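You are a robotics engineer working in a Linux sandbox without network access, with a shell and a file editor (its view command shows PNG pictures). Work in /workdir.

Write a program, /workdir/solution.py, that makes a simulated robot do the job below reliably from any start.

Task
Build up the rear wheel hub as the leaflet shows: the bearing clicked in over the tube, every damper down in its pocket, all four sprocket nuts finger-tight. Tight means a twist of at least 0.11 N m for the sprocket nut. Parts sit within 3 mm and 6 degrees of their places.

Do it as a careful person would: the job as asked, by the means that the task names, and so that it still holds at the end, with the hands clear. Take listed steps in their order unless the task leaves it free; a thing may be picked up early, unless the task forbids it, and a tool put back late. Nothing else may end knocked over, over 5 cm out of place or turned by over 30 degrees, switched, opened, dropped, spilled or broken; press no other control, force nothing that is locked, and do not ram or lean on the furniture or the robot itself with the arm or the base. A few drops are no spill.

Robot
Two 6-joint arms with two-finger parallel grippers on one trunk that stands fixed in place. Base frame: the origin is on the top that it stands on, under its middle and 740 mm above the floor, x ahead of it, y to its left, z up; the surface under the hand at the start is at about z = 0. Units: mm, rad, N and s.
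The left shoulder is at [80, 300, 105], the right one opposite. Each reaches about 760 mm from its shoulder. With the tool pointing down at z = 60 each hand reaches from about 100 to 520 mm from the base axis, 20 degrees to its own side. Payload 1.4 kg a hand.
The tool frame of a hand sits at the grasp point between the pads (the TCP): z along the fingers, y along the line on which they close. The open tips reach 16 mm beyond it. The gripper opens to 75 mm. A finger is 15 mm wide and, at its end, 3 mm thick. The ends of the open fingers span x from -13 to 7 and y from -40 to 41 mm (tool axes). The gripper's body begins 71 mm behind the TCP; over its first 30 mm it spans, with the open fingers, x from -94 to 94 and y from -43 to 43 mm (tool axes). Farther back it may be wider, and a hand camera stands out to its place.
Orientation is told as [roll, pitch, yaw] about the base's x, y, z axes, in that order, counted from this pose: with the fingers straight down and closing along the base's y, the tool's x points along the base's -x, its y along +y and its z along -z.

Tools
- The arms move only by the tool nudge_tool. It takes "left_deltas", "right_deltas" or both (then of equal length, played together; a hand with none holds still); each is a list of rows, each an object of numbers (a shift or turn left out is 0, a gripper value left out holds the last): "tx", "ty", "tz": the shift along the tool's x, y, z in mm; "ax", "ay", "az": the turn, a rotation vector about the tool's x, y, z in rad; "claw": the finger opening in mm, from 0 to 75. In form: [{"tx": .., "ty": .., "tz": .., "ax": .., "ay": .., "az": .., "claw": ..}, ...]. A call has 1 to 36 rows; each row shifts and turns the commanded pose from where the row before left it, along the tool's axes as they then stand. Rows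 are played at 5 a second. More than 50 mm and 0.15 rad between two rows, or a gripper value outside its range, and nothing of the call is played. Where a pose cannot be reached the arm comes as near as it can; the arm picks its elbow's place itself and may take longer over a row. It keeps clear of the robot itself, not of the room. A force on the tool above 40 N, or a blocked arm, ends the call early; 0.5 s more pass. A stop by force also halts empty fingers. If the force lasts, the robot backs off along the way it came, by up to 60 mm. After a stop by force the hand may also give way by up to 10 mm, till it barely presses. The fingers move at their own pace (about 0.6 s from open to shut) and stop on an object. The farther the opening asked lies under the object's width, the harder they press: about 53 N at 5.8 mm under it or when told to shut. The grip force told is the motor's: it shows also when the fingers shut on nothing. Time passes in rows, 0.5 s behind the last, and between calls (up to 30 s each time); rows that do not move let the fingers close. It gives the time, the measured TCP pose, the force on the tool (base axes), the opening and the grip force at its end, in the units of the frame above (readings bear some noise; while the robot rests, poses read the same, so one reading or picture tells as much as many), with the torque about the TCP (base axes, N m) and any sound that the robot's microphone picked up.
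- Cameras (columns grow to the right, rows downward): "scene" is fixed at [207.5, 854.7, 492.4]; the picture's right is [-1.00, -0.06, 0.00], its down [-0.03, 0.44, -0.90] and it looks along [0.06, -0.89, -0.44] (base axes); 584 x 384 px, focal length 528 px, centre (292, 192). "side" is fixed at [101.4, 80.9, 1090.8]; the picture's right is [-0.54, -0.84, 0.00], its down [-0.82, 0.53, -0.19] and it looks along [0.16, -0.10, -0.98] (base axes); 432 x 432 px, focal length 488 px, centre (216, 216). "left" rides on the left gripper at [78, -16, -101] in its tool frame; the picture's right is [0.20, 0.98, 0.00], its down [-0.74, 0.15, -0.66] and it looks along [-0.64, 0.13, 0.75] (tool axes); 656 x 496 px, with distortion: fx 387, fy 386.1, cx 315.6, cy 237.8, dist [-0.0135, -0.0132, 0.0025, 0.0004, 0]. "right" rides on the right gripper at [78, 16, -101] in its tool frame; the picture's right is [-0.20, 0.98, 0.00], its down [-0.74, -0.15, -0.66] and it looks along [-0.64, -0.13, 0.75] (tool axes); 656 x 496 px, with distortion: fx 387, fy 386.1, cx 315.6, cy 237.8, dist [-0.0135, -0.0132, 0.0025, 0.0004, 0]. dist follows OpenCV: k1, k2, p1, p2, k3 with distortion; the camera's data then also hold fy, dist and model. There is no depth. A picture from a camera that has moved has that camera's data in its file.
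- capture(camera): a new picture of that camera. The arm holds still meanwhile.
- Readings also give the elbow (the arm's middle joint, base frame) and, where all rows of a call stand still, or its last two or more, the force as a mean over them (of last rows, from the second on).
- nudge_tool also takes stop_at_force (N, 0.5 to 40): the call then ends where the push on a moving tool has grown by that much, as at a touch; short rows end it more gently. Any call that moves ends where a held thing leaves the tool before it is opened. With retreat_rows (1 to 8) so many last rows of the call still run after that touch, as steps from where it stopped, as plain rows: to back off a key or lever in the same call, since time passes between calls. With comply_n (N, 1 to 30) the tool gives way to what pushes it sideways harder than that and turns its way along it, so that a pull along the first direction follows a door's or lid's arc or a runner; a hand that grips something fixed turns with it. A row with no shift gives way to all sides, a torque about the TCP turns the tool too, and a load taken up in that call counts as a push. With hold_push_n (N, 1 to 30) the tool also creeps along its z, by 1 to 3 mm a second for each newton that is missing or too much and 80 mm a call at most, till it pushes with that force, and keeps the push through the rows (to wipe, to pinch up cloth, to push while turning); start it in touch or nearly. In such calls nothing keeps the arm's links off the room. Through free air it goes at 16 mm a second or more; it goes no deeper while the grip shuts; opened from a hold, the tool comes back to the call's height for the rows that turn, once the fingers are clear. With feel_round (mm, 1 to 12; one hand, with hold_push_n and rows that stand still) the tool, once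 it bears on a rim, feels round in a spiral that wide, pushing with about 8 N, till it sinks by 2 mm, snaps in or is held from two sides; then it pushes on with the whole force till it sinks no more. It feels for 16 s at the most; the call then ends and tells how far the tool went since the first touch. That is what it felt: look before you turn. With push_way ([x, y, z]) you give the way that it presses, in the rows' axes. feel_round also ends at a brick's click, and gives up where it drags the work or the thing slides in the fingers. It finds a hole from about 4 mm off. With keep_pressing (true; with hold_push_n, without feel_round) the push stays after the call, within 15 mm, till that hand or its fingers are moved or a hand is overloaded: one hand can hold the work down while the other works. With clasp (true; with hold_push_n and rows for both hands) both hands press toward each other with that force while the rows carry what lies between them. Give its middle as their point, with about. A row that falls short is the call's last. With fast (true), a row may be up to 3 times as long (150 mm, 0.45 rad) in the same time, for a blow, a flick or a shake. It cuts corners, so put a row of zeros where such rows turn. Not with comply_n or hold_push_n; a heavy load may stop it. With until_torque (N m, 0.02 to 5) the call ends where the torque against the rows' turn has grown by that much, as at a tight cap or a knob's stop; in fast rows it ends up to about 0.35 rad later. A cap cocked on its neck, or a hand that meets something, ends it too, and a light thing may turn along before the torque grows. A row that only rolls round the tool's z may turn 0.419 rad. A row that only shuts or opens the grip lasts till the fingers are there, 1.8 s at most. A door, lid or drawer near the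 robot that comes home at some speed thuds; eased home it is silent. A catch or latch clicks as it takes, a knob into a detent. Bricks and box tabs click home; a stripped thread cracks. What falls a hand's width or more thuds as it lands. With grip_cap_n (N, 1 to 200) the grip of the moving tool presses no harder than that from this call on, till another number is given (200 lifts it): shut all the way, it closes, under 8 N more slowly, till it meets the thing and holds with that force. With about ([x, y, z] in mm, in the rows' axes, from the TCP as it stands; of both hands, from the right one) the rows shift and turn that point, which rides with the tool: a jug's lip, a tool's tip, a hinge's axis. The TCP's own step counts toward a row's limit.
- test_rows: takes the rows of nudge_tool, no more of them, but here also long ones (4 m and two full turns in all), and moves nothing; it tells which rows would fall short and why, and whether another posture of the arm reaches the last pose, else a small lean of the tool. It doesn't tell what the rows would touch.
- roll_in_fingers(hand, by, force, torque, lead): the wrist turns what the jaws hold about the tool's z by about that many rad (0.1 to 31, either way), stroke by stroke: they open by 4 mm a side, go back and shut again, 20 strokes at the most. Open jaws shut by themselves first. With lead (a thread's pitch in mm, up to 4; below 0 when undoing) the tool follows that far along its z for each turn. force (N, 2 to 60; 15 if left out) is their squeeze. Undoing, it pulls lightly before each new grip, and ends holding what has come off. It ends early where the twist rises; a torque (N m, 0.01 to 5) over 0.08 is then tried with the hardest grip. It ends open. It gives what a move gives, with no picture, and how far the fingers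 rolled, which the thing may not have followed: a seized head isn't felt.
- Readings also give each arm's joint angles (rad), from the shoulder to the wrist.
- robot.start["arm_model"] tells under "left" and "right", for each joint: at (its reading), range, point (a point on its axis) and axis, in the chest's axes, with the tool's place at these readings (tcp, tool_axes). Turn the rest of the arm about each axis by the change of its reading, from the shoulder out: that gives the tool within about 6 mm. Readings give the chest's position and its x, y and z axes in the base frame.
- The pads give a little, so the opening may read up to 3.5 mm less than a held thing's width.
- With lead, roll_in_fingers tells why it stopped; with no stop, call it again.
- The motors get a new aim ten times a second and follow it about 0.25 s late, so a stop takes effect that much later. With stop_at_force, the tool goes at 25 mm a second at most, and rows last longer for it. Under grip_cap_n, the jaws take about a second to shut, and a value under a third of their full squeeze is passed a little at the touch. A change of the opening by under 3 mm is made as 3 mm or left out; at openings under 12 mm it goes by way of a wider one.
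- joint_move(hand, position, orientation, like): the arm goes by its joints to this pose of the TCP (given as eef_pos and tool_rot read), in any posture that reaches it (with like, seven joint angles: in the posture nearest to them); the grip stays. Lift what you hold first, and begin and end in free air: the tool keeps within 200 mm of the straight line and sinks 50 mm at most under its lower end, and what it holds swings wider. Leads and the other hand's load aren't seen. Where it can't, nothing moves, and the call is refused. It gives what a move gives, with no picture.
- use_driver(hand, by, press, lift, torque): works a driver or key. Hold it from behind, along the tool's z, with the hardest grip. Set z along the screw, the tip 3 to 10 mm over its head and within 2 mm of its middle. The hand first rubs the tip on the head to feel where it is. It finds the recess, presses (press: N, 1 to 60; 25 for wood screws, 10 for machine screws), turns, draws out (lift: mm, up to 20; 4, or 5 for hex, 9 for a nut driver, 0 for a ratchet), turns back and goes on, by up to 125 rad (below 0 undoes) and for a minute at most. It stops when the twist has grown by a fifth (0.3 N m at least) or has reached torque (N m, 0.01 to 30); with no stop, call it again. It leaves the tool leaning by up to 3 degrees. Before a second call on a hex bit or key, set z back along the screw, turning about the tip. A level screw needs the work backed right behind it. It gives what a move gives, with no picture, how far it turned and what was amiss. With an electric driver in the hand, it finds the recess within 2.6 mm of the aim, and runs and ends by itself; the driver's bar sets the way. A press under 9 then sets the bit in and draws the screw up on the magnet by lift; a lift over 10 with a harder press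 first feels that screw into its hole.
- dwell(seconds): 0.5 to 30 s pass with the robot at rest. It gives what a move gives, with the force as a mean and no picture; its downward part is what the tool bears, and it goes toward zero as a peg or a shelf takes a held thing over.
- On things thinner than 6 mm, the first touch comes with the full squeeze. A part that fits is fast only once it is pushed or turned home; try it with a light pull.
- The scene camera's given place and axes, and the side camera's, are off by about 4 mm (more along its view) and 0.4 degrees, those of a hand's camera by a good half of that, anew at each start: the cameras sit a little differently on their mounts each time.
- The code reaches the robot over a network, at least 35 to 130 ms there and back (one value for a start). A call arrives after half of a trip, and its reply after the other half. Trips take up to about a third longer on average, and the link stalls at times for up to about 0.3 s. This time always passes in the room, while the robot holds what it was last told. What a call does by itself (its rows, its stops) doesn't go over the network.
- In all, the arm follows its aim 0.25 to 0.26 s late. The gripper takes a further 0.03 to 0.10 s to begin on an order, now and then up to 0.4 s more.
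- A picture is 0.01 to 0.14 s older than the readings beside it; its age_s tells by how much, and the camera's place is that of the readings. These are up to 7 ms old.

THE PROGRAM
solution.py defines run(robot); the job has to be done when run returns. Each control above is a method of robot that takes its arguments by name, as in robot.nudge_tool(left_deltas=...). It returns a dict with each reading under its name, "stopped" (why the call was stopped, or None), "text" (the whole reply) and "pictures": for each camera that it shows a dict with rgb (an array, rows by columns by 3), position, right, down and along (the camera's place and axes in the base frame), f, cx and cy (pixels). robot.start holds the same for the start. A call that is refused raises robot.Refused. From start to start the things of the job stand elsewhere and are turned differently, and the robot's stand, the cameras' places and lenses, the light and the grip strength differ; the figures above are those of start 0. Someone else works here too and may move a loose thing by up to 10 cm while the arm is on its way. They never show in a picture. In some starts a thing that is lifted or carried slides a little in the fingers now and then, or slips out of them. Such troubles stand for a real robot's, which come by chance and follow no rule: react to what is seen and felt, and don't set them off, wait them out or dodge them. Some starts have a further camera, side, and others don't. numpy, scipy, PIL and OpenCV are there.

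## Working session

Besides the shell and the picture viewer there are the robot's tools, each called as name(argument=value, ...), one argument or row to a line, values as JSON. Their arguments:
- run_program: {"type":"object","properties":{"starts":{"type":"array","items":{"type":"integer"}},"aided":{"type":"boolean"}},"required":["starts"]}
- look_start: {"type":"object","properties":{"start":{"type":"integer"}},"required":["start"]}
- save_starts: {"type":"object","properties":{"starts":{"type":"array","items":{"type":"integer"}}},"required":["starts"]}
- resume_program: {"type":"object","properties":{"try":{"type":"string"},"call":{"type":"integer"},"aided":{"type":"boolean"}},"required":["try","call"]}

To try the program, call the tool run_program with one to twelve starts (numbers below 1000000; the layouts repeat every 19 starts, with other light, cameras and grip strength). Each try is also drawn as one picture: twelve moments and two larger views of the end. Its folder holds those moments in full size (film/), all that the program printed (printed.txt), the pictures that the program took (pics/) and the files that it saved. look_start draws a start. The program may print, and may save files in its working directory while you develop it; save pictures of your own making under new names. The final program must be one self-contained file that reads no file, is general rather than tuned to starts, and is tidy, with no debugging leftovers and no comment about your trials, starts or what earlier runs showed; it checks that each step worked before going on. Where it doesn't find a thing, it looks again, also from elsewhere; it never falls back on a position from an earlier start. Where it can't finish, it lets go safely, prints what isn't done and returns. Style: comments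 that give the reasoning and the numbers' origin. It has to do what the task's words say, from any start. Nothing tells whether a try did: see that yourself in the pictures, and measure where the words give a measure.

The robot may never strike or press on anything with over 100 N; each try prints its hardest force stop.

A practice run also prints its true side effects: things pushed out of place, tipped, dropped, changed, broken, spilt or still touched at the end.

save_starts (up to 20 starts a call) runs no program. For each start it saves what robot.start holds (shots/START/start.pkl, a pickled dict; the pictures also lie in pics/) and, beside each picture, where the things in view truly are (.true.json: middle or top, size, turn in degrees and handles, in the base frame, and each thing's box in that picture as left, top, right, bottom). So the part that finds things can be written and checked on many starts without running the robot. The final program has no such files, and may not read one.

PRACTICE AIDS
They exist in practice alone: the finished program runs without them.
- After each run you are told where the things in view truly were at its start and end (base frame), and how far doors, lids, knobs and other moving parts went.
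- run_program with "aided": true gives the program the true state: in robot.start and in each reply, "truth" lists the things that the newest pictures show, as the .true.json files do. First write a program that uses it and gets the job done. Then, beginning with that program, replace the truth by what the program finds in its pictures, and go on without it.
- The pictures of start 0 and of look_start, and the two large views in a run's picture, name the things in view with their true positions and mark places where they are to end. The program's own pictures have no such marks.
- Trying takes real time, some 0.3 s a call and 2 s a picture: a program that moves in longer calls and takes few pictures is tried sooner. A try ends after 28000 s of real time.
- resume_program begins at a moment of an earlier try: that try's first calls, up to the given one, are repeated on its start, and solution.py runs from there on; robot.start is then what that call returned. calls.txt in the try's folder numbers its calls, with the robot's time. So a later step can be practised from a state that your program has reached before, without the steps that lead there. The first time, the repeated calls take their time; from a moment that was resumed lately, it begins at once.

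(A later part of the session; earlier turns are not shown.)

```bash
cd /workdir && cat src/70_hands.py
```

```text
# ---------------------------------------------------------------- going about and looking

# Joint angles of the right arm from which its camera covers its half of the table; mirrored for the left.
SURVEY = np.array([[-0.1, -0.2, 1.76, 1.4, -0.42, 1.86], [0.12, -0.46, 1.98, 1.41, -0.45, 1.93],
                   [0.06, -0.33, 1.89, 1.41, 0.46, -1.03], [0.64, 0.39, 1.14, 1.12, 0.47, -1.77],
                   [0.71, 0.24, 1.29, 1.32, 0.45, -1.88], [0.0, -0.74, 1.97, 1.41, 0.17, -1.19],
                   [-0.35, -0.55, 2.02, 1.41, 0.46, -1.76]])
PARK = np.array([-0.35, -0.55, 1.9, 1.4, 0, 0])
LOOKOUT_RANGE = [-0.9, -0.8, 0.6, 0.8, -0.6, -1.95], [1.3, 0.9, 2.3, 1.47, 0.6, 1.95]
CELLS = np.array([[x, y, BOARD_TOP] for x in range(130, 551, 35) for y in range(-520, 521, 40)])  # the table within reach
FLEX = 0.3  # the joints give 2.2 N/mm and the links 7 N/mm: for each mm of lag that is read, the links bend by this


class Stuck(Exception):
    """The job can't be finished."""


def own(arm, q):
    return q * [-arm.side, 1, 1, 1, -arm.side, -arm.side]


def in_axes(pose, spread):
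    """The covariance in world axes of six deviations about and along a pose's own axes."""
    axes = np.kron(np.eye(2), pose[:3, :3])
    return axes @ np.diag(np.square(spread)) @ axes.T


def closeness(eyes, points):
    """From 0 to 1. A nut is plain to see from within 260 mm and 40 degrees of straight above."""
    distance = np.linalg.norm(points - eyes, axis=-1)
    return np.minimum(1, 260 / distance) ** 3 * np.minimum(1, (eyes - points)[..., 2] / distance / 0.75) ** 2


def sharpness(view, points):
    """How well a view shows each point and 20 mm around it, from 0 to 1."""
    return view.shows(points[:, None] + ring_points(20, 0, 6)).mean(1) ** 2 * closeness(place(view.pose), points)


class Eyes:
    """Knows what is where, and keeps that up to date."""

    def __init__(self, robot):
        self.room, self.arms = Room(), [Arm(robot, "right"), Arm(robot, "left")]
        self.samples = {}  # a view of each arm with its fingers open
        self.lost = []  # things that weren't where they were expected
        self.ghosts = []  # parts that seemed to be there from afar, and weren't from near

    # ---- going about

    def travel(self, arm, goal, opening=None):
        for other in self.arms:
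            if other is not arm:
                self.park(other)
        self.go(arm, goal, opening)

    def go(self, arm, goal, opening=None):
        for corners in self.room.routes(arm, goal, max(arm.opening, opening or 0)):
            path = np.vstack([arm.goal, arm.filled(corners), goal])
            arm.trim = np.zeros(6)
            if arm.can_play(path):
                arm.play(path, None if opening is None else {max(0, len(path) - 4): opening})
                return
        raise Trouble("the %s hand has no clear way" % arm.name)

    def park(self, arm):
        if np.abs(arm.goal - own(arm, PARK)).max() > 0.05:
            self.go(arm, own(arm, PARK))

    # ---- finding things

    def survey(self, wanted):
        """Calibrates both arms, and finds everything. Until then the hands stay over 150 mm up."""
        room, views = self.room, []
        for arm in self.arms:
            arm.play(arm.filled([own(arm, PARK)]), {0: OPEN})
        for swing in (0.0, 0.12, -0.12):
            for arm in self.arms:
                for q in own(arm, SURVEY + [swing, 0, 0, 0, 0, 0]):
                    arm.play(arm.filled([q]))
                    views.append(arm.look())
                arm.play(arm.filled([own(arm, PARK)]))
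                arm.fingers, self.samples[arm] = find_fingers(arm, [view.picture for view in views[-len(SURVEY):]]), views[-1]
            landmarks = calibrate(Calibration(self.arms), views)
            if len(landmarks) == 4:
                break
        else:
            raise Stuck("the board, the hub, the carrier and the sprocket aren't all to be seen")
        room.board, room.base, room.mat = landmarks[BOARD], landmarks[HUB], landmarks[HUB].pose
        room.assembly.append(room.base)
        room.things += landmarks.values()
        leaflet = find_leaflet([view.behind(room.besides()) for view in views], room.board)
        bars = Thing(BARS, shift(*place(landmarks[SPROCKET].pose)[:2], BOARD_TOP) @ turn(Z, yaw_of(room.board.pose)))
        room.things += [bars, leaflet] if leaflet else [bars]
        wanted = [kind for kind in wanted if kind in RESTS]
        room.things += find_parts(views, views, room.board, room.mat, room.besides(), wanted)
        note([(thing.kind.name, thing.middle.round(), int(tilt_of(thing.pose) / DEG)) for thing in room.things])
        self.seek(list((Counter(wanted) - Counter(thing.kind for thing in room.things)).elements()), views=views)

    def look_out(self, points, need, screens):
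        """Takes a free hand to where its camera shows the most of the points that need a look."""
        options = []
        for arm in (arm for arm in self.arms if not arm.held):
            q = own(arm, self.room.chance.uniform(*LOOKOUT_RANGE, (5000, 6)))
            tools = arm.tool_at(q)
            # 105 mm clears what else lies about the table.
            q = q[(tools[:, 2, 3] > 105) & (tools[:, 2, 3] < 240) & (tools[:, 2, 2] < -0.65) & (tools[:, 0, 3] > 120)]
            cameras = arm.camera_at(q)
            x, y, z = np.moveaxis(apply(inverse(cameras), points), -1, 0)
            merit = ((np.abs(x) < 0.65 * z) & (np.abs(y + 0.2 * z) < 0.3 * z)) * closeness(place(cameras)[:, None], points) @ need
            q = q[np.argsort(-merit)[:60]]
            for joints in q[self.room.clearance(arm, q, OPEN) > 25][:20]:
                options.append((sharpness(self.samples[arm].taken_from(joints).behind(screens), points) @ need, arm, joints))
        for _, arm, joints in sorted(options, key=lambda option: -option[0])[:6]:
            try:
                self.travel(arm, joints, OPEN)
                return arm.look()
            except Trouble:
                if arm.reply["stopped"]:
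                    raise
        raise Trouble("there is no place to look from")

    def look_at(self, point):
        """A view of a point on the assembly, from where a hand is if that will do."""
        for arm in self.arms:
            view = self.samples[arm].taken_from(arm.joints).behind([])
            if arm.opening > 70 and view.framed(view.pixels(point[None]))[0] and np.linalg.norm(place(view.pose) - point) < 250:
                return arm.look()
        return self.look_out(point[None], np.ones(1), self.room.besides(*self.room.assembly))

    def seek(self, wanted, near=None, views=()):
        """Looks from ever new places until a thing of each wanted kind is found, first around a point."""
        room, wanted, views = self.room, list(wanted), list(views)
        need = np.ones(len(CELLS)) if near is None else 0.02 + np.exp(-(np.linalg.norm((CELLS - near)[:, :2], axis=1) / 110) ** 2)
        base_lost = room.base.kind in wanted
        for view in views if wanted else []:
            need *= 1 - 0.8 * sharpness(view.behind(room.besides()), CELLS)
        for _ in range(22):
            if not wanted:
                break
            known = room.besides(*(room.assembly if base_lost else []))
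            view = self.look_out(CELLS, need, known).behind(known)
            views.append(view)
            need *= 1 - 0.85 * sharpness(view, CELLS)
            levels = [room.base.level] if base_lost else [BOARD_TOP, FEET[SPROCKET], 0.0]
            found = [big_thing_in(view, kind, levels) for kind in wanted if kind not in RESTS]
            # One miss from near may be the near view's fault; two at one place aren't.
            ghosts = [ghost for ghost in self.ghosts if sum(np.linalg.norm(ghost.middle - other.middle) < 12 for other in self.ghosts) > 1]
            small = [kind for kind in wanted if kind in RESTS]
            found += find_parts([view], views[-6:], room.board, room.mat, known + ghosts, small, True) if small else []
            note("  seek", [kind.name for kind in wanted], view.arm.name, place(view.pose).round(), [(one.kind.name, one.middle.round(), int(tilt_of(one.pose) / DEG)) for one in found if one])
            note("view", view, *[one for one in found if one])
            for thing in filter(None, found):
                wanted.remove(thing.kind)
                if thing.kind is room.base.kind:
                    room.move_assembly(aligned(thing.kind, thing.pose, room.base.pose))
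                else:
                    room.things.append(thing)

    def lose(self, thing, why):
        """Marks a thing to be sought, and gives the step up for now."""
        self.lost.append(thing)
        if thing is not self.room.base:
            self.room.things.remove(thing)
        raise Trouble("the %s %s" % (thing.kind.name, why))

    # ---- seeing from near

    def see_part(self, part, view):
        """Brings a loose part's pose up to date."""
        kind, shape, board = part.kind, part.kind.shape, self.room.board
        view.behind(self.room.besides(part))
        if kind in RESTS:
            def starts(axis, angles):
                return [slid(shape, about(part.middle, turn(axis, angle * DEG)) @ part.pose, view, 14, 1.5)[1] for angle in angles]

            inside, outward = over_board(board, part.middle)
            poses = starts(Z, (0, -20, 20) if kind is NUT else (0,))
            rests = [there for pose in poses for there in on_levels(kind, pose, view, board)] if part.flat else []
            sightings = [Sighting(kind, pose, True, [view]) for pose in rests]
            if not rests or kind in (BEARING, DAMPER) and abs(inside) < 30:
                sightings += [Sighting(kind, pose, False, [view]) for pose in poses + starts(np.cross(Z, outward), (-12, 12, 22))]
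            seen = max(sightings, key=lambda one: one.score * (1.15 if one.flat else 1))
            note("  see", kind.name, round(seen.score), round(seen.contrast, 2), seen.sure, seen.flat, difference(seen.pose, part.pose) * [57, 57, 57, 1, 1, 1], "z", seen.pose[2, 3])
            note("view", view, seen)
            if not seen.sure:
                self.ghosts.append(part)
                self.lose(part, "isn't where it was")
            part.pose, part.flat = seen.pose, seen.flat
            # The picture tells a part's distance badly; one that leans off the board still has its foot on the table.
            lowest, ray = apply(part.pose, kind.points)[:, 2].min(), part.middle - place(view.pose)
            if not part.flat and abs(lowest) < 4:
                part.pose = shift(*-0.7 * lowest * ray / ray[2]) @ part.pose
        else:
            expected, give = (levelled(part.pose, part.level), 0.003) if part.flat else (part.pose, 0.05)
            fit = Fit(shape, slid(shape, part.pose, view, 14, 1.5)[1], [view], [give, give, 0.05, 5, 5, 1.5], (4, 3, 2, 2), expected)
            note("  see", kind.name, fit.share, fit.count, difference(fit.pose, part.pose) * [57, 57, 57, 1, 1, 1])
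            note("view", view, Thing(kind, fit.pose))
            if fit.share < 0.55:
                self.lose(part, "isn't where it was")
            part.pose = fit.pose

    def see_held(self, plan, view, doubt=0.6):
        """Brings the pose of the part in the fingers up to date. It may have tipped about the pads, or slid.

        doubt: 1 just after the grasp, and less later, or the picture's bias in distance would add up.
        """
        arm, part, shape = plan.arm, plan.part, plan.part.kind.shape
        view.behind(self.room.assembly)

        def fitted(tips, reach, spread):
            poses = [view.tool @ about(plan.grip.pad, turn(Y, tip * DEG)) @ arm.hold for tip in tips]
            starts = [slid(shape, pose, view, reach, reach / 16 + 0.5, level=False)[1] for pose in poses]
            return likeliest(shape, starts, view, in_axes(view.tool, spread), poses)

        fit = fitted([0], 8, [0.02, 0.05, 0.05, 2 * doubt, 0.55, 0.7 * doubt])
        if fit.contrast < 0.62 or fit.share < 0.5:
            wide = fitted([0, -5, 5, -10, 10, -17, 17, -26, 26], 24, [0.05, 0.08, 0.1, 3, 1, 2.5])
            note("  wide", round(fit.share, 2), round(fit.score), round(fit.contrast, 2), "->", round(wide.share, 2), round(wide.score), round(wide.contrast, 2))
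            fit = wide if wide.score > 1.2 * fit.score + 10 else fit
        note("  held", part.kind.name, round(fit.share, 2), round(fit.score), round(fit.contrast, 2), difference(inverse(view.tool) @ fit.pose, arm.hold) * [57, 57, 57, 1, 1, 1], arm.opening)
        note("view", view, Thing(part.kind, fit.pose))
        if fit.contrast < 0.42:
            raise Trouble("the %s doesn't show in the fingers" % part.kind.name)
        part.pose, arm.hold = fit.pose, rigid(inverse(view.tool) @ fit.pose)

    def fit_base(self, view, flex=0.0):
        """Where the base shows. flex: how far the arm is bent up by a touch, which its readings don't tell."""
        room, base = self.room, self.room.base
        view.behind(room.besides(*room.assembly[:room.assembly.index(base) + 1]))
        expected = shift(z=-flex) @ levelled(base.pose, base.level)
        give = 0.003 + 0.008 * abs(flex)
        for reach in (8, 24):
            start = slid(base.kind.shape, shift(z=-flex) @ base.pose, view, reach, reach / 16 + 0.5)[1]
            fit = Fit(base.kind.shape, start, [view], [give, give, 0.03, 3, 3, 0.7 + abs(flex)], (4, 3, 2, 2), expected)
            note("  base", base.kind.name, round(fit.share, 2), round(fit.count), difference(fit.pose, levelled(base.pose, base.level)) * [57, 57, 57, 1, 1, 1])
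            if fit.share > 0.5 and fit.count > 12:
                note("view", view, Thing(base.kind, fit.pose))
                return fit.pose
        note("view", view, Thing(base.kind, fit.pose))
        self.lose(base, "isn't where it was")

    def see_base(self, view):
        self.room.move_assembly(self.fit_base(view))

    def see_seated(self, plan):
        """Finds a part in its seat: how far above home it stands, and its tilt. Both are None if it doesn't show."""
        part, seat, shape = plan.part, plan.seat, plan.part.kind.shape
        view = self.look_at(apply(self.room.base.pose @ plan.end, part.kind.middle * [1, 1, 0]))
        self.see_base(view)
        view.behind(self.room.besides(part))
        home = self.room.base.pose @ shift(z=-seat.depth) @ plan.end
        fit = likeliest(shape, list(shift(z=np.arange(0, seat.depth + 1, 2.5)) @ home), view, [0.02, 0.02, 0.03, 0.6, 0.6, 2])
        if fit.contrast < 0.6 or fit.share < 0.55:
            middle = apply(home, part.kind.middle)
            cocked = [slid(shape, shift(z=high) @ about(middle, turn(axis, tilt * DEG)) @ home, view, 8, 1.5)[1]
                      for high in (0.3 * seat.depth, 0.7 * seat.depth) for tilt in (8, 18) for axis in ring_points(1, 0, 8)]
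            free = likeliest(shape, cocked, view, [0.1, 0.1, 0.05, 2, 2, 3])
            note("  cocked?", round(fit.share, 2), round(fit.score), round(fit.contrast, 2), "->", round(free.share, 2), round(free.score), round(free.contrast, 2))
            fit = free if free.score > 1.3 * fit.score + 15 else fit
        high, tilt = (apply(fit.pose, part.kind.middle) - apply(home, part.kind.middle))[2], tilt_of(inverse(home) @ fit.pose)
        note("  seated", part.kind.name, round(fit.share, 2), round(fit.score), round(fit.contrast, 2), "high", float(high), "tilt", float(tilt / DEG), difference(fit.pose, home)[3:5])
        note("view", view, Thing(part.kind, fit.pose))
        if fit.contrast < 0.5:
            return None, None
        part.pose = fit.pose
        return high, tilt

    def nut_depth(self, plan, guess):
        """How far a nut has gone down its stud, or None. On the stud's axis the picture tells it to 0.2 mm."""
        view = plan.arm.look()
        self.see_base(view)
        mouth = self.room.base.pose @ plan.end
        poses = [mouth @ shift(z=-guess - more) @ turn(Z, yaw * DEG) for more in (-2, -0.7, 0.7, 2) for yaw in (0, 20, 40)]
        fit = likeliest(NUT.shape, poses, view.behind([]), [0.01, 0.01, 0.2, 0.2, 0.2, 1.5])
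        depth = place(mouth)[2] - place(fit.pose)[2]
        note("  nut depth", float(depth), "guess", float(guess), round(fit.share, 2), round(fit.contrast, 2), plan.arm.opening, plan.arm.twist)
        note("view", view, Thing(NUT, fit.pose))
        return depth if fit.share > 0.5 else None
```

```bash
cd /workdir && cat src/80_job.py
```

```text
# ---------------------------------------------------------------- the job

ORDER = [TUBE, BEARING] + 4 * [DAMPER] + [CARRIER, SPROCKET] + 4 * [NUT] + [COLLAR]  # as the leaflet numbers them
PITCH = 1.25  # of the M8 studs
NUT_CLEAR, NUT_LIGHT = 21.0, 10.5  # openings: 3 mm off its corners, and some 20 N on its flats


class Job(Eyes):
    def __init__(self, robot):
        super().__init__(robot)
        self.planner, self.to_do, self.plan = Planner(self.room, self.arms), list(ORDER), None

    def build(self):
        self.survey(ORDER)
        note("save", self, "survey")
        self.go_on()

    def go_on(self):
        while self.to_do:
            self.mount(self.to_do[0])
            self.to_do.pop(0)
            note("save", self, "left%d" % len(self.to_do))

    def mount(self, kind):
        """Gets one part from the table into its place. After a trouble it goes on from wherever the part then is."""
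        self.plan, troubled, failures = None, False, 0
        self.planner.failures.clear()
        for _ in range(16):
            try:
                if troubled:
                    self.recover()
                troubled = False
                if not (self.plan and (self.plan.arm.held or self.plan.part in self.room.assembly)):
                    self.plan, failures = self.choose(kind), 0
                    self.take(self.plan)
                if self.plan.arm.held:
                    self.plan = self.onward(self.plan, failures > 2)
                    if not self.plan.seats:
                        self.put_down(self.plan)
                        continue
                    (self.start_nut if kind is NUT else self.insert)(self.plan)
                (self.screw if kind is NUT else self.secure)(self.plan)
                return
            except Trouble as trouble:
                note("TROUBLE", trouble)
                troubled, failures = True, failures + 1
                if self.plan:
                    self.planner.failures[self.plan.arm, self.plan.grip] += 1
        raise Stuck("the %s won't get into its place" % kind.name)

    def recover(self):
        """Gets the hands clear, finds out whether they still hold anything, and seeks what was lost."""
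        for arm in self.arms:
            if np.abs(arm.goal - own(arm, PARK)).max() < 0.05 and not arm.held:
                continue
            if arm.held in self.room.assembly:
                # A nut that has been turned on its stud would take the carrier along.
                self.let_go(arm, NUT_CLEAR)
            elif arm.held:
                arm.set_claw(0)
                if arm.opening < 0.55 * self.plan.grip.width:
                    arm.held.pose = arm.tool @ arm.hold
                    self.lost.append(arm.held)
                    self.room.things.remove(arm.held)
                    arm.held = None
            elif arm.reply[arm.name + "_gripper_force"] > 5:
                arm.set_claw(arm.opening + 10)
            arm.back_off(shift(z=25) @ arm.wanted if arm.held else arm.wanted @ shift(z=-25))
        while self.lost:
            self.seek([self.lost[-1].kind], self.lost[-1].middle)
            self.lost.pop()

    def give_up(self):
        """Puts down what a hand holds."""
        try:
            self.lost.clear()
            self.recover()
            if self.plan and self.plan.arm.held:
                self.put_down(self.onward(self.plan, True))
        except Trouble as trouble:
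            print("could not put the part down:", trouble)

    def finish(self):
        for arm in self.arms:
            try:
                self.park(arm)
            except Trouble as trouble:
                print("could not park:", trouble)

    # ---- choosing

    def choose(self, kind):
        room = self.room
        if not room.loose(kind):
            self.seek([kind])
        if not room.loose(kind):
            # It may have been taken for a part of another kind.
            room.things, self.ghosts = room.besides(*room.loose(*RESTS)), []
            self.seek([one for one in self.to_do if one in RESTS or one is kind])
        if not room.loose(kind):
            raise Stuck("no %s is to be found" % kind.name)
        plan = cheapest(filter(None, (self.planner.direct(part) for part in room.loose(kind))))
        # Beyond this cost a plan is at a joint's limit or within 2 mm of something.
        if not plan or plan.cost > 11:
            plan = cheapest(filter(None, [plan] + [self.planner.relayed(part) for part in room.loose(kind)]))
        if not plan:
            self.lose(room.loose(kind)[0], "can't be reached as it seems to lie")
        note("PLAN", kind.name, plan.part.middle.round(), int(tilt_of(plan.part.pose) / DEG), plan.arm.name, "lean", round(plan.grip.lean / DEG), "cost", float(plan.cost), plan.seats, apply(plan.end, kind.middle).round())
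        return plan

    def onward(self, plan, anew):
        """The plan for the part as the fingers really hold it. anew: it is to be put down and taken again."""
        arm, part, grip = plan.arm, plan.part, plan.grip
        held = plan.ending(0.0, plan.origin, False)  # back where it came from, unless there is a better place
        held.grip = grip.as_held(arm.hold)
        cost, mouth = self.planner.seating(arm, held.grip, part) if plan.seats and not anew else (np.inf, None)
        if np.isfinite(cost):
            plan = held.ending(cost, mouth, True)
        else:
            self.planner.failures[arm, grip] += plan.seats
            plan = self.planner.putting(part, [held]) or held
        plan.grip = grip
        note("  onward", plan.seats, float(cost), apply(plan.end, part.kind.middle).round(), int(tilt_of(plan.end) / DEG))
        return plan

    # ---- taking and putting down

    def take(self, plan):
        arm, grip, part = plan.arm, plan.grip, plan.part
        part.pose = part.pose @ plan.symmetry
        for _ in range(3):
            tool = part.pose @ grip.tool
            hover = arm.joints_for(tool @ shift(z=-HOVER))
            self.travel(arm, hover, OPEN if self.room.clearance(arm, hover, OPEN) > 5 else grip.opening)
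            self.see_part(part, arm.look())
            if not np.isfinite(self.planner.taking(arm, grip, part.pose[None], part)[0]):
                raise Trouble("the %s lies otherwise than it seemed" % part.kind.name)
            change = difference(part.pose @ grip.tool, tool)
            if np.linalg.norm(change[:3]) < 15 * DEG and np.linalg.norm(change[3:]) < 10:
                break
        tool = part.pose @ grip.tool
        path = arm.line(tool @ shift(z=-HOVER / 2))
        arm.play(np.vstack([path, path[-1], path[-1]]), {0: grip.opening})
        arm.settle()
        arm.glide(tool, 5.0)
        arm.settle()
        hold, plan.origin = inverse(arm.tool) @ part.pose, part.pose
        arm.set_claw(0)
        note("  took", part.kind.name, arm.opening, difference(arm.tool, tool) * [57, 57, 57, 1, 1, 1])
        # The pads give by up to 3.5 mm; a nut held by its corners is 2 mm wider.
        if not -5 < arm.opening - grip.width < 3:
            raise Trouble("the fingers didn't close on the %s as they should" % part.kind.name)
        # Closing centres the part between the fingers.
        arm.held, arm.hold = part, shift(y=place(inverse(grip.tool))[1] - place(hold)[1]) @ hold
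        for each in self.arms:
            each.heard_click = False
        arm.back_off(shift(z=10) @ tool @ shift(z=12 - HOVER))
        self.see_held(plan, arm.look(), 1.0)

    def let_go(self, arm, opening):
        arm.held.pose, arm.held = arm.tool @ arm.hold, None
        arm.set_claw(opening)

    def put_down(self, plan):
        arm, part = plan.arm, plan.part
        tool = plan.end @ inverse(arm.hold)
        self.travel(arm, arm.joints_for(shift(z=25) @ tool))
        arm.glide(shift(z=9) @ tool, 8.0)
        arm.take_up_lag()
        # Heights are known to about 2 mm here, and the arm is soft.
        arm.glide(shift(z=-2.5) @ tool, 4.0)
        self.let_go(arm, plan.grip.opening)
        level = apply(plan.end, part.kind.points)[:, 2].min()
        attitude = turn(Z, yaw_of(plan.end)) if tilt_of(plan.end) < 50 * DEG else turn(rotvec(plan.end))
        part.pose = set_on(part.kind, attitude, *apply(plan.end, part.kind.middle)[:2], level)
        part.flat, part.level = True, part.pose[2, 3]
        arm.back_off(tool @ shift(z=-HOVER))

    # ---- getting a part into its seat

    def tool_over(self, plan, height):
        """The tool's pose that holds the part so high over its mouth."""
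        return self.room.base.pose @ shift(z=height) @ plan.end @ inverse(plan.arm.hold)

    def approach(self, plan):
        """Brings the held part to 3 mm over its mouth, by pictures that show both."""
        arm = plan.arm
        self.travel(arm, lifted(arm.joints_for(self.tool_over(plan, OVER_MOUTH)), 0.05))
        for heights in ([OVER_MOUTH, 3.0], None):
            view = arm.look()
            self.see_held(plan, view)
            self.see_base(view)
            arm.take_up_lag()
            if heights:
                arm.play(np.vstack([arm.line(self.tool_over(plan, heights[0])), arm.joints_for(self.tool_over(plan, heights[1]))]))
        note("  trim", arm.trim[3:])

    def peck(self, arm, last, aim, depth):
        """Lifts the part off the last aim, if any, and lowers it to depth below a new one."""
        rise = [] if last is None else [arm.line(shift(z=7) @ last, 5.0), arm.joints_for(shift(z=7) @ aim)]
        arm.play(np.vstack(rise + [arm.joints_for(shift(z=np.r_[3, 3, np.linspace(0.5, -depth, 4)]) @ aim)]))

    def offset(self, plan, view):
        """The step from the mouth to the held part's foot, while that may be touching."""
        foot = shift(*plan.part.kind.middle[:2])
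        base = self.fit_base(view, FLEX * plan.arm.lag)
        return difference(view.tool @ plan.arm.hold @ foot, base @ plan.end @ foot)

    def standing(self, plan, least):
        """That step, from a new picture. least: how deep a part must seem to be to count as having entered."""
        arm, kind, view = plan.arm, plan.part.kind, plan.arm.look()
        self.see_held(plan, view)
        step = self.offset(plan, view)
        if arm.lag > 2 and kind in (TUBE, BEARING, COLLAR, NUT) and -step[5] < min(least, 8):
            # The picture tells a small part's distance to 2 mm only. But one that is held up stands on the mouth or its chamfer.
            ray = place(plan.part.pose) - place(view.pose)
            fix = ray / ray[2] * (np.clip(step[5], 0 if kind is NUT else -0.7, 0) - step[5])
            arm.hold, step[3:] = inverse(view.tool) @ shift(*fix) @ view.tool @ arm.hold, step[3:] + fix
            note("   by ray", fix)
        note("   stands", step * [57, 57, 57, 1, 1, 1], "lag", float(arm.lag), arm.reply[arm.name + "_contact_force"])
        if tilt_of(inverse(self.room.base.pose @ plan.end) @ arm.wanted @ arm.hold) > 4.5 * DEG:
            raise Trouble("the %s has tipped in the fingers" % kind.name)
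        return step

    def turn_held(self, arm, angles, sink=0.0):
        """Turns the held part about its upright middle line, as far as the joints allow."""
        axis = apply(arm.wanted @ arm.hold, arm.held.kind.middle)
        path = arm.joints_for(shift(z=-sink) @ about(axis, turn(Z, angles)) @ arm.wanted)
        able = joint_room(path) > 0.02
        arm.play(path[able] if able.any() else arm.goal[None])

    def corrected(self, plan, aim, step):
        """The next aim. A fifth of the miss is left, since part of it is chance."""
        kind = plan.part.kind
        yaw = -0.7 * step[2] if kind in (DAMPER, CARRIER, SPROCKET) else 0.0
        rise = self.tool_over(plan, 0)[2, 3] - aim[2, 3]
        return shift(*-0.8 * step[3:5], rise) @ about(apply(aim @ plan.arm.hold, kind.middle), turn(Z, yaw)) @ aim

    def insert(self, plan):
        """Each move ends up to a millimetre off, more than most seats allow. So it pecks, looks and corrects."""
        arm, seat = plan.arm, plan.seat
        twist = seat.twist * np.array([1, 2, 3, 2, 1, 0, -1, -2, -3, -2, -1, 0]) / 3
        self.approach(plan)
        last, aim = None, self.tool_over(plan, 0)
        for _ in range(8):
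            for stage, (depth, least) in enumerate(seat.stages):
                if stage:
                    arm.glide(shift(z=-depth) @ aim, 3.0)
                else:
                    self.peck(arm, last, aim, depth)
                step = self.standing(plan, least)
                if -step[5] < least and np.linalg.norm(step[3:5]) < 2.2:
                    # Turned to and fro on a rim, a part rolls toward the hole's middle.
                    self.turn_held(arm, twist)
                    step = self.standing(plan, least)
                if -step[5] < least:
                    break
            else:
                self.room.assembly.append(plan.part)
                self.let_go(arm, plan.grip.width + 7)
                self.withdraw(arm, seat.entry + OVER_MOUTH)
                return
            last, aim = aim, self.corrected(plan, aim, step)
        raise Trouble("the %s doesn't go in" % plan.part.kind.name)

    def withdraw(self, arm, height):
        arm.back_off(shift(z=height) @ arm.wanted)
        arm.play(arm.filled([lifted(arm.goal, 0.08)] * 3), {0: OPEN})

    # ---- getting it home

    def secure(self, plan):
        """Makes sure that the part has gone home."""
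        plan.part.pose = self.room.base.pose @ shift(z=-plan.seat.depth) @ plan.end
        # Black parts, and the tube deep in its bore, show too badly in their seats.
        (self.secure_by_feel if plan.part.kind in (TUBE, DAMPER, COLLAR) else self.secure_by_sight)(plan)
        self.take_as_home(plan)

    def secure_by_feel(self, plan):
        high = plan.seat.depth - plan.seat.enough
        for beyond in (8, 12, 15):
            high = self.press(plan, high, beyond)
            if high < -5:
                self.room.assembly.remove(plan.part)
                self.lose(plan.part, "isn't in its seat")
            if high < 1.8:
                return
        raise Stuck("the %s is stuck short of its place" % plan.part.kind.name)

    def secure_by_sight(self, plan):
        part, felt = plan.part, None
        for presses in range(3):
            high, tilt = self.see_seated(plan)
            if part.kind is BEARING:
                # Before its click it stands 2.2 mm high, so without the sound the picture must be clear about it.
                clicked = any(arm.heard_click for arm in self.arms)
                home = clicked and (high or 0) < 2.5 or presses > 0 and high is not None and high < 0.6
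            else:
                home = high is not None and high < 1.8 and tilt < 3.5 * DEG or felt is not None and abs(felt) < 1.8
            if home:
                return
            if presses == 2 or high is not None and tilt > 7 * DEG:
                break
            felt = self.press(plan, plan.seat.depth - plan.seat.enough if high is None else high, 21 if part.kind is BEARING else 8)
        self.room.assembly.remove(part)
        part.flat = False
        raise Trouble("the %s is stuck short of its place" % part.kind.name)

    def take_as_home(self, plan):
        room, part, below = self.room, plan.part, self.room.base
        part.pose = below.pose @ shift(z=-plan.seat.depth) @ plan.end
        if part.kind is CARRIER:
            room.base, part.level = part, below.level + place(plan.end)[2] - plan.seat.depth
        elif part.kind is SPROCKET:
            room.things.remove(part)
            room.assembly.remove(part)
            below.kind = WHEEL

    def press(self, plan, high, beyond):
        """Pushes on a part's top with the fingertips. Returns how far above home they find it.

        high: how far above home it may stand. beyond: by how many mm the command may pass the tips; each adds 1.7 N.
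        """
        way = self.planner.pressing(plan)
        if not way:
            raise Trouble("the %s can't be pressed" % plan.part.kind.name)
        arm, tool, over = way.arm, way.end @ way.grip.tool, max(high, 0) + 6
        self.planner.failures[arm, way.grip] += 1
        self.travel(arm, lifted(arm.joints_for(shift(z=over) @ self.room.base.pose @ tool), 0.04), way.grip.opening)
        arm.glide(shift(z=over) @ self.room.base.pose @ tool, 6.0)
        self.see_base(arm.look())
        arm.take_up_lag()
        aim = self.room.base.pose @ tool
        arm.play(arm.joints_for(shift(z=[over, over]) @ aim))
        depth = min(beyond, 12) - max(high, 0)
        while True:
            arm.glide(shift(z=-depth) @ aim, 3.0)
            note("  press", float(depth), float(arm.lag), arm.reply[arm.name + "_contact_force"], arm.heard_click)
            if arm.heard_click or depth > beyond - 1 or arm.lag > beyond:
                break
            depth = min(depth + (3 if arm.lag > 4 else 8), beyond)
        view = arm.look()
        # The tips touch some 0.8 mm before their outline does.
        high = place(view.tool)[2] - place(self.fit_base(view, FLEX * arm.lag) @ tool)[2] - 0.8
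        note("  felt", float(high), way.arm.name, round(way.grip.lean / DEG))
        self.withdraw(arm, depth + over)
        return high

    # ---- the nuts

    def start_nut(self, plan):
        """Stands the nut on its stud, where it drops by 4 mm if it is well centred, and starts its thread."""
        arm, seat = plan.arm, plan.seat
        self.approach(plan)
        last, aim = None, self.tool_over(plan, 0)
        for _ in range(14):
            self.peck(arm, last, aim, seat.entry)
            step = self.standing(plan, seat.enough)
            if (-step[5] > seat.enough or np.linalg.norm(step[3:5]) < 1.5) and self.thread_takes(plan):
                return self.let_go(arm, NUT_CLEAR)
            last, aim = aim, self.corrected(plan, aim, step)
        raise Trouble("the nut doesn't take the thread")

    def thread_takes(self, plan):
        """Turns the nut under a push of some 8 N, and tells whether it then stays down under a pull of 10 N."""
        arm = plan.arm
        self.room.assembly.append(plan.part)
        self.turn_held(arm, -np.arange(1, 16) * 7 * DEG, np.clip(5 - arm.lag, 0, 3))
        before = self.offset(plan, arm.look())
        note("   turned", before[3:], "lag", float(arm.lag))
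        arm.glide(shift(z=arm.lag + 6) @ arm.wanted, 4.0)
        after = self.offset(plan, arm.look())
        note("   pulled", after[3:], "lag", float(arm.lag))
        if after[5] - before[5] < 1.8 and after[5] < -1.5:
            arm.glide(shift(z=-4) @ arm.wanted, 4.0)
            return True
        self.room.assembly.remove(plan.part)
        return False

    def screw(self, plan):
        """Runs the nut down in strokes, fast while it is well above the sprocket, and tightens it."""
        arm, grip, seat, nut = plan.arm, plan.grip, plan.seat, plan.part
        depth = np.clip(place(self.room.base.pose @ plan.end)[2] - place(nut.pose)[2], 2.5, seat.depth)
        onto = self.room.base.pose @ shift(z=-depth) @ plan.end @ grip.tool
        if np.linalg.norm(place(onto) - place(arm.wanted)) > 14:
            self.travel(arm, lifted(arm.joints_for(shift(z=16) @ onto), 0.03), NUT_CLEAR + 4)
            self.see_base(arm.look())
            onto = self.room.base.pose @ shift(z=-depth) @ plan.end @ grip.tool
            arm.glide(shift(z=14) @ onto)
            arm.glide(onto, 4.0)
        arm.trim, free, gain = np.zeros(6), 0.04, 0.0
        for _ in range(22):
            seen = self.nut_depth(plan, depth + gain)
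            stalled = gain > 0 and seen is not None and seen - depth < 0.3 * gain
            depth = depth + gain if seen is None else seen
            nut.pose = self.room.base.pose @ shift(z=-depth) @ plan.end
            here = nut.pose @ turn(Z, yaw_of(inverse(nut.pose) @ arm.wanted @ inverse(grip.tool)))
            able = able_turns(arm, grip, here, (0, -1), 0.035)
            back, fore = (np.cumprod(way).sum() * TURN_STEPS[1] for way in (able[:0:-1], able[1:]))
            if back + fore < 45 * DEG:
                raise Trouble("there is no room to turn the nut")
            # A light grip that meets the seat slips over the nut's corners; only a full one can tighten it.
            fast = depth < seat.depth - 0.7 and not stalled

            def turned(angles, lead, sink=0.0):
                return arm.joints_for(here @ shift(z=-sink - lead * (angles + back) / (2 * np.pi)) @ turn(Z, -angles) @ grip.tool)

            backs = np.linspace(0, -back, int(back / 0.4) + 2)[1:]
            arm.play(np.vstack([arm.goal, turned(np.r_[backs, -back, -back], 0)]), {0: NUT_CLEAR, len(backs) + 2: NUT_LIGHT * fast}, fast=True)
            if arm.opening < (NUT_LIGHT + 0.6 if fast else 7):
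                self.room.assembly.remove(nut)
                self.lose(nut, "has come off its stud")
            fores = np.linspace(-back, fore, int((back + fore) / (0.4 if fast else 0.12)) + 2)[1:]
            options = {"fast": True, "until_torque": 0.3} if fast else {"until_torque": 0.15}
            gain = PITCH * (back + fore) / (2 * np.pi)
            # One that stays at the top of its stud hasn't found the thread, and gets a push.
            if arm.play(turned(np.r_[fores, fore], PITCH, 4.0 * (stalled and depth < 7)), **options):
                free = min(arm.twist, 0.07) if fast else free
                note("  stroke", round(back / DEG), round(fore / DEG), fast, arm.opening, arm.twist)
            elif self.tighten(plan, free):
                depth = self.nut_depth(plan, seat.depth - 1)
                arm.set_claw(NUT_CLEAR)
                if depth is not None and depth < seat.depth - 1.5:
                    raise Trouble("the nut jams on its stud")
                nut.pose = self.room.base.pose @ shift(z=-seat.depth) @ plan.end
                return self.withdraw(arm, 16)
        raise Trouble("the nut doesn't come tight")

    def tighten(self, plan, free):
        """Goes on in small steps, and tells whether the nut is tight. free: the twist that is read while it spins.

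        The task asks for 0.11 N m. The wheel starts to turn along on its mat at about 0.3 N m.
        """
        arm, start, opening = plan.arm, self.fit_base(plan.arm.look()), plan.arm.opening
        for _ in range(7):
            axis = place(arm.wanted @ inverse(plan.grip.tool))
            path = arm.joints_for(about(axis, turn(Z, [-0.06, -0.06])) @ arm.wanted)
            if joint_room(path).min() < 0.0:
                return False
            arm.play(path)
            twist, along = arm.twist - free, -yaw_of(inverse(start) @ self.fit_base(arm.look()))
            note("  tighten", arm.twist, "free", free, "along", float(along / DEG), arm.opening)
            # A nut that forces the full grip apart, or drags the wheel round, won't take much more.
            if twist > 0.22 or twist > 0.14 and (arm.opening > opening + 0.6 or along > 3 * DEG):
                return True
            if along > 6 * DEG:
                break
        return False


def run(robot):
    job = Job(robot)
    try:
        job.build()
    except (Stuck, Trouble) as trouble:
        job.give_up()
        print("stopped: %s. Not done: %s." % (trouble, ", ".join(kind.name for kind in job.to_do)))
    job.finish()
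```

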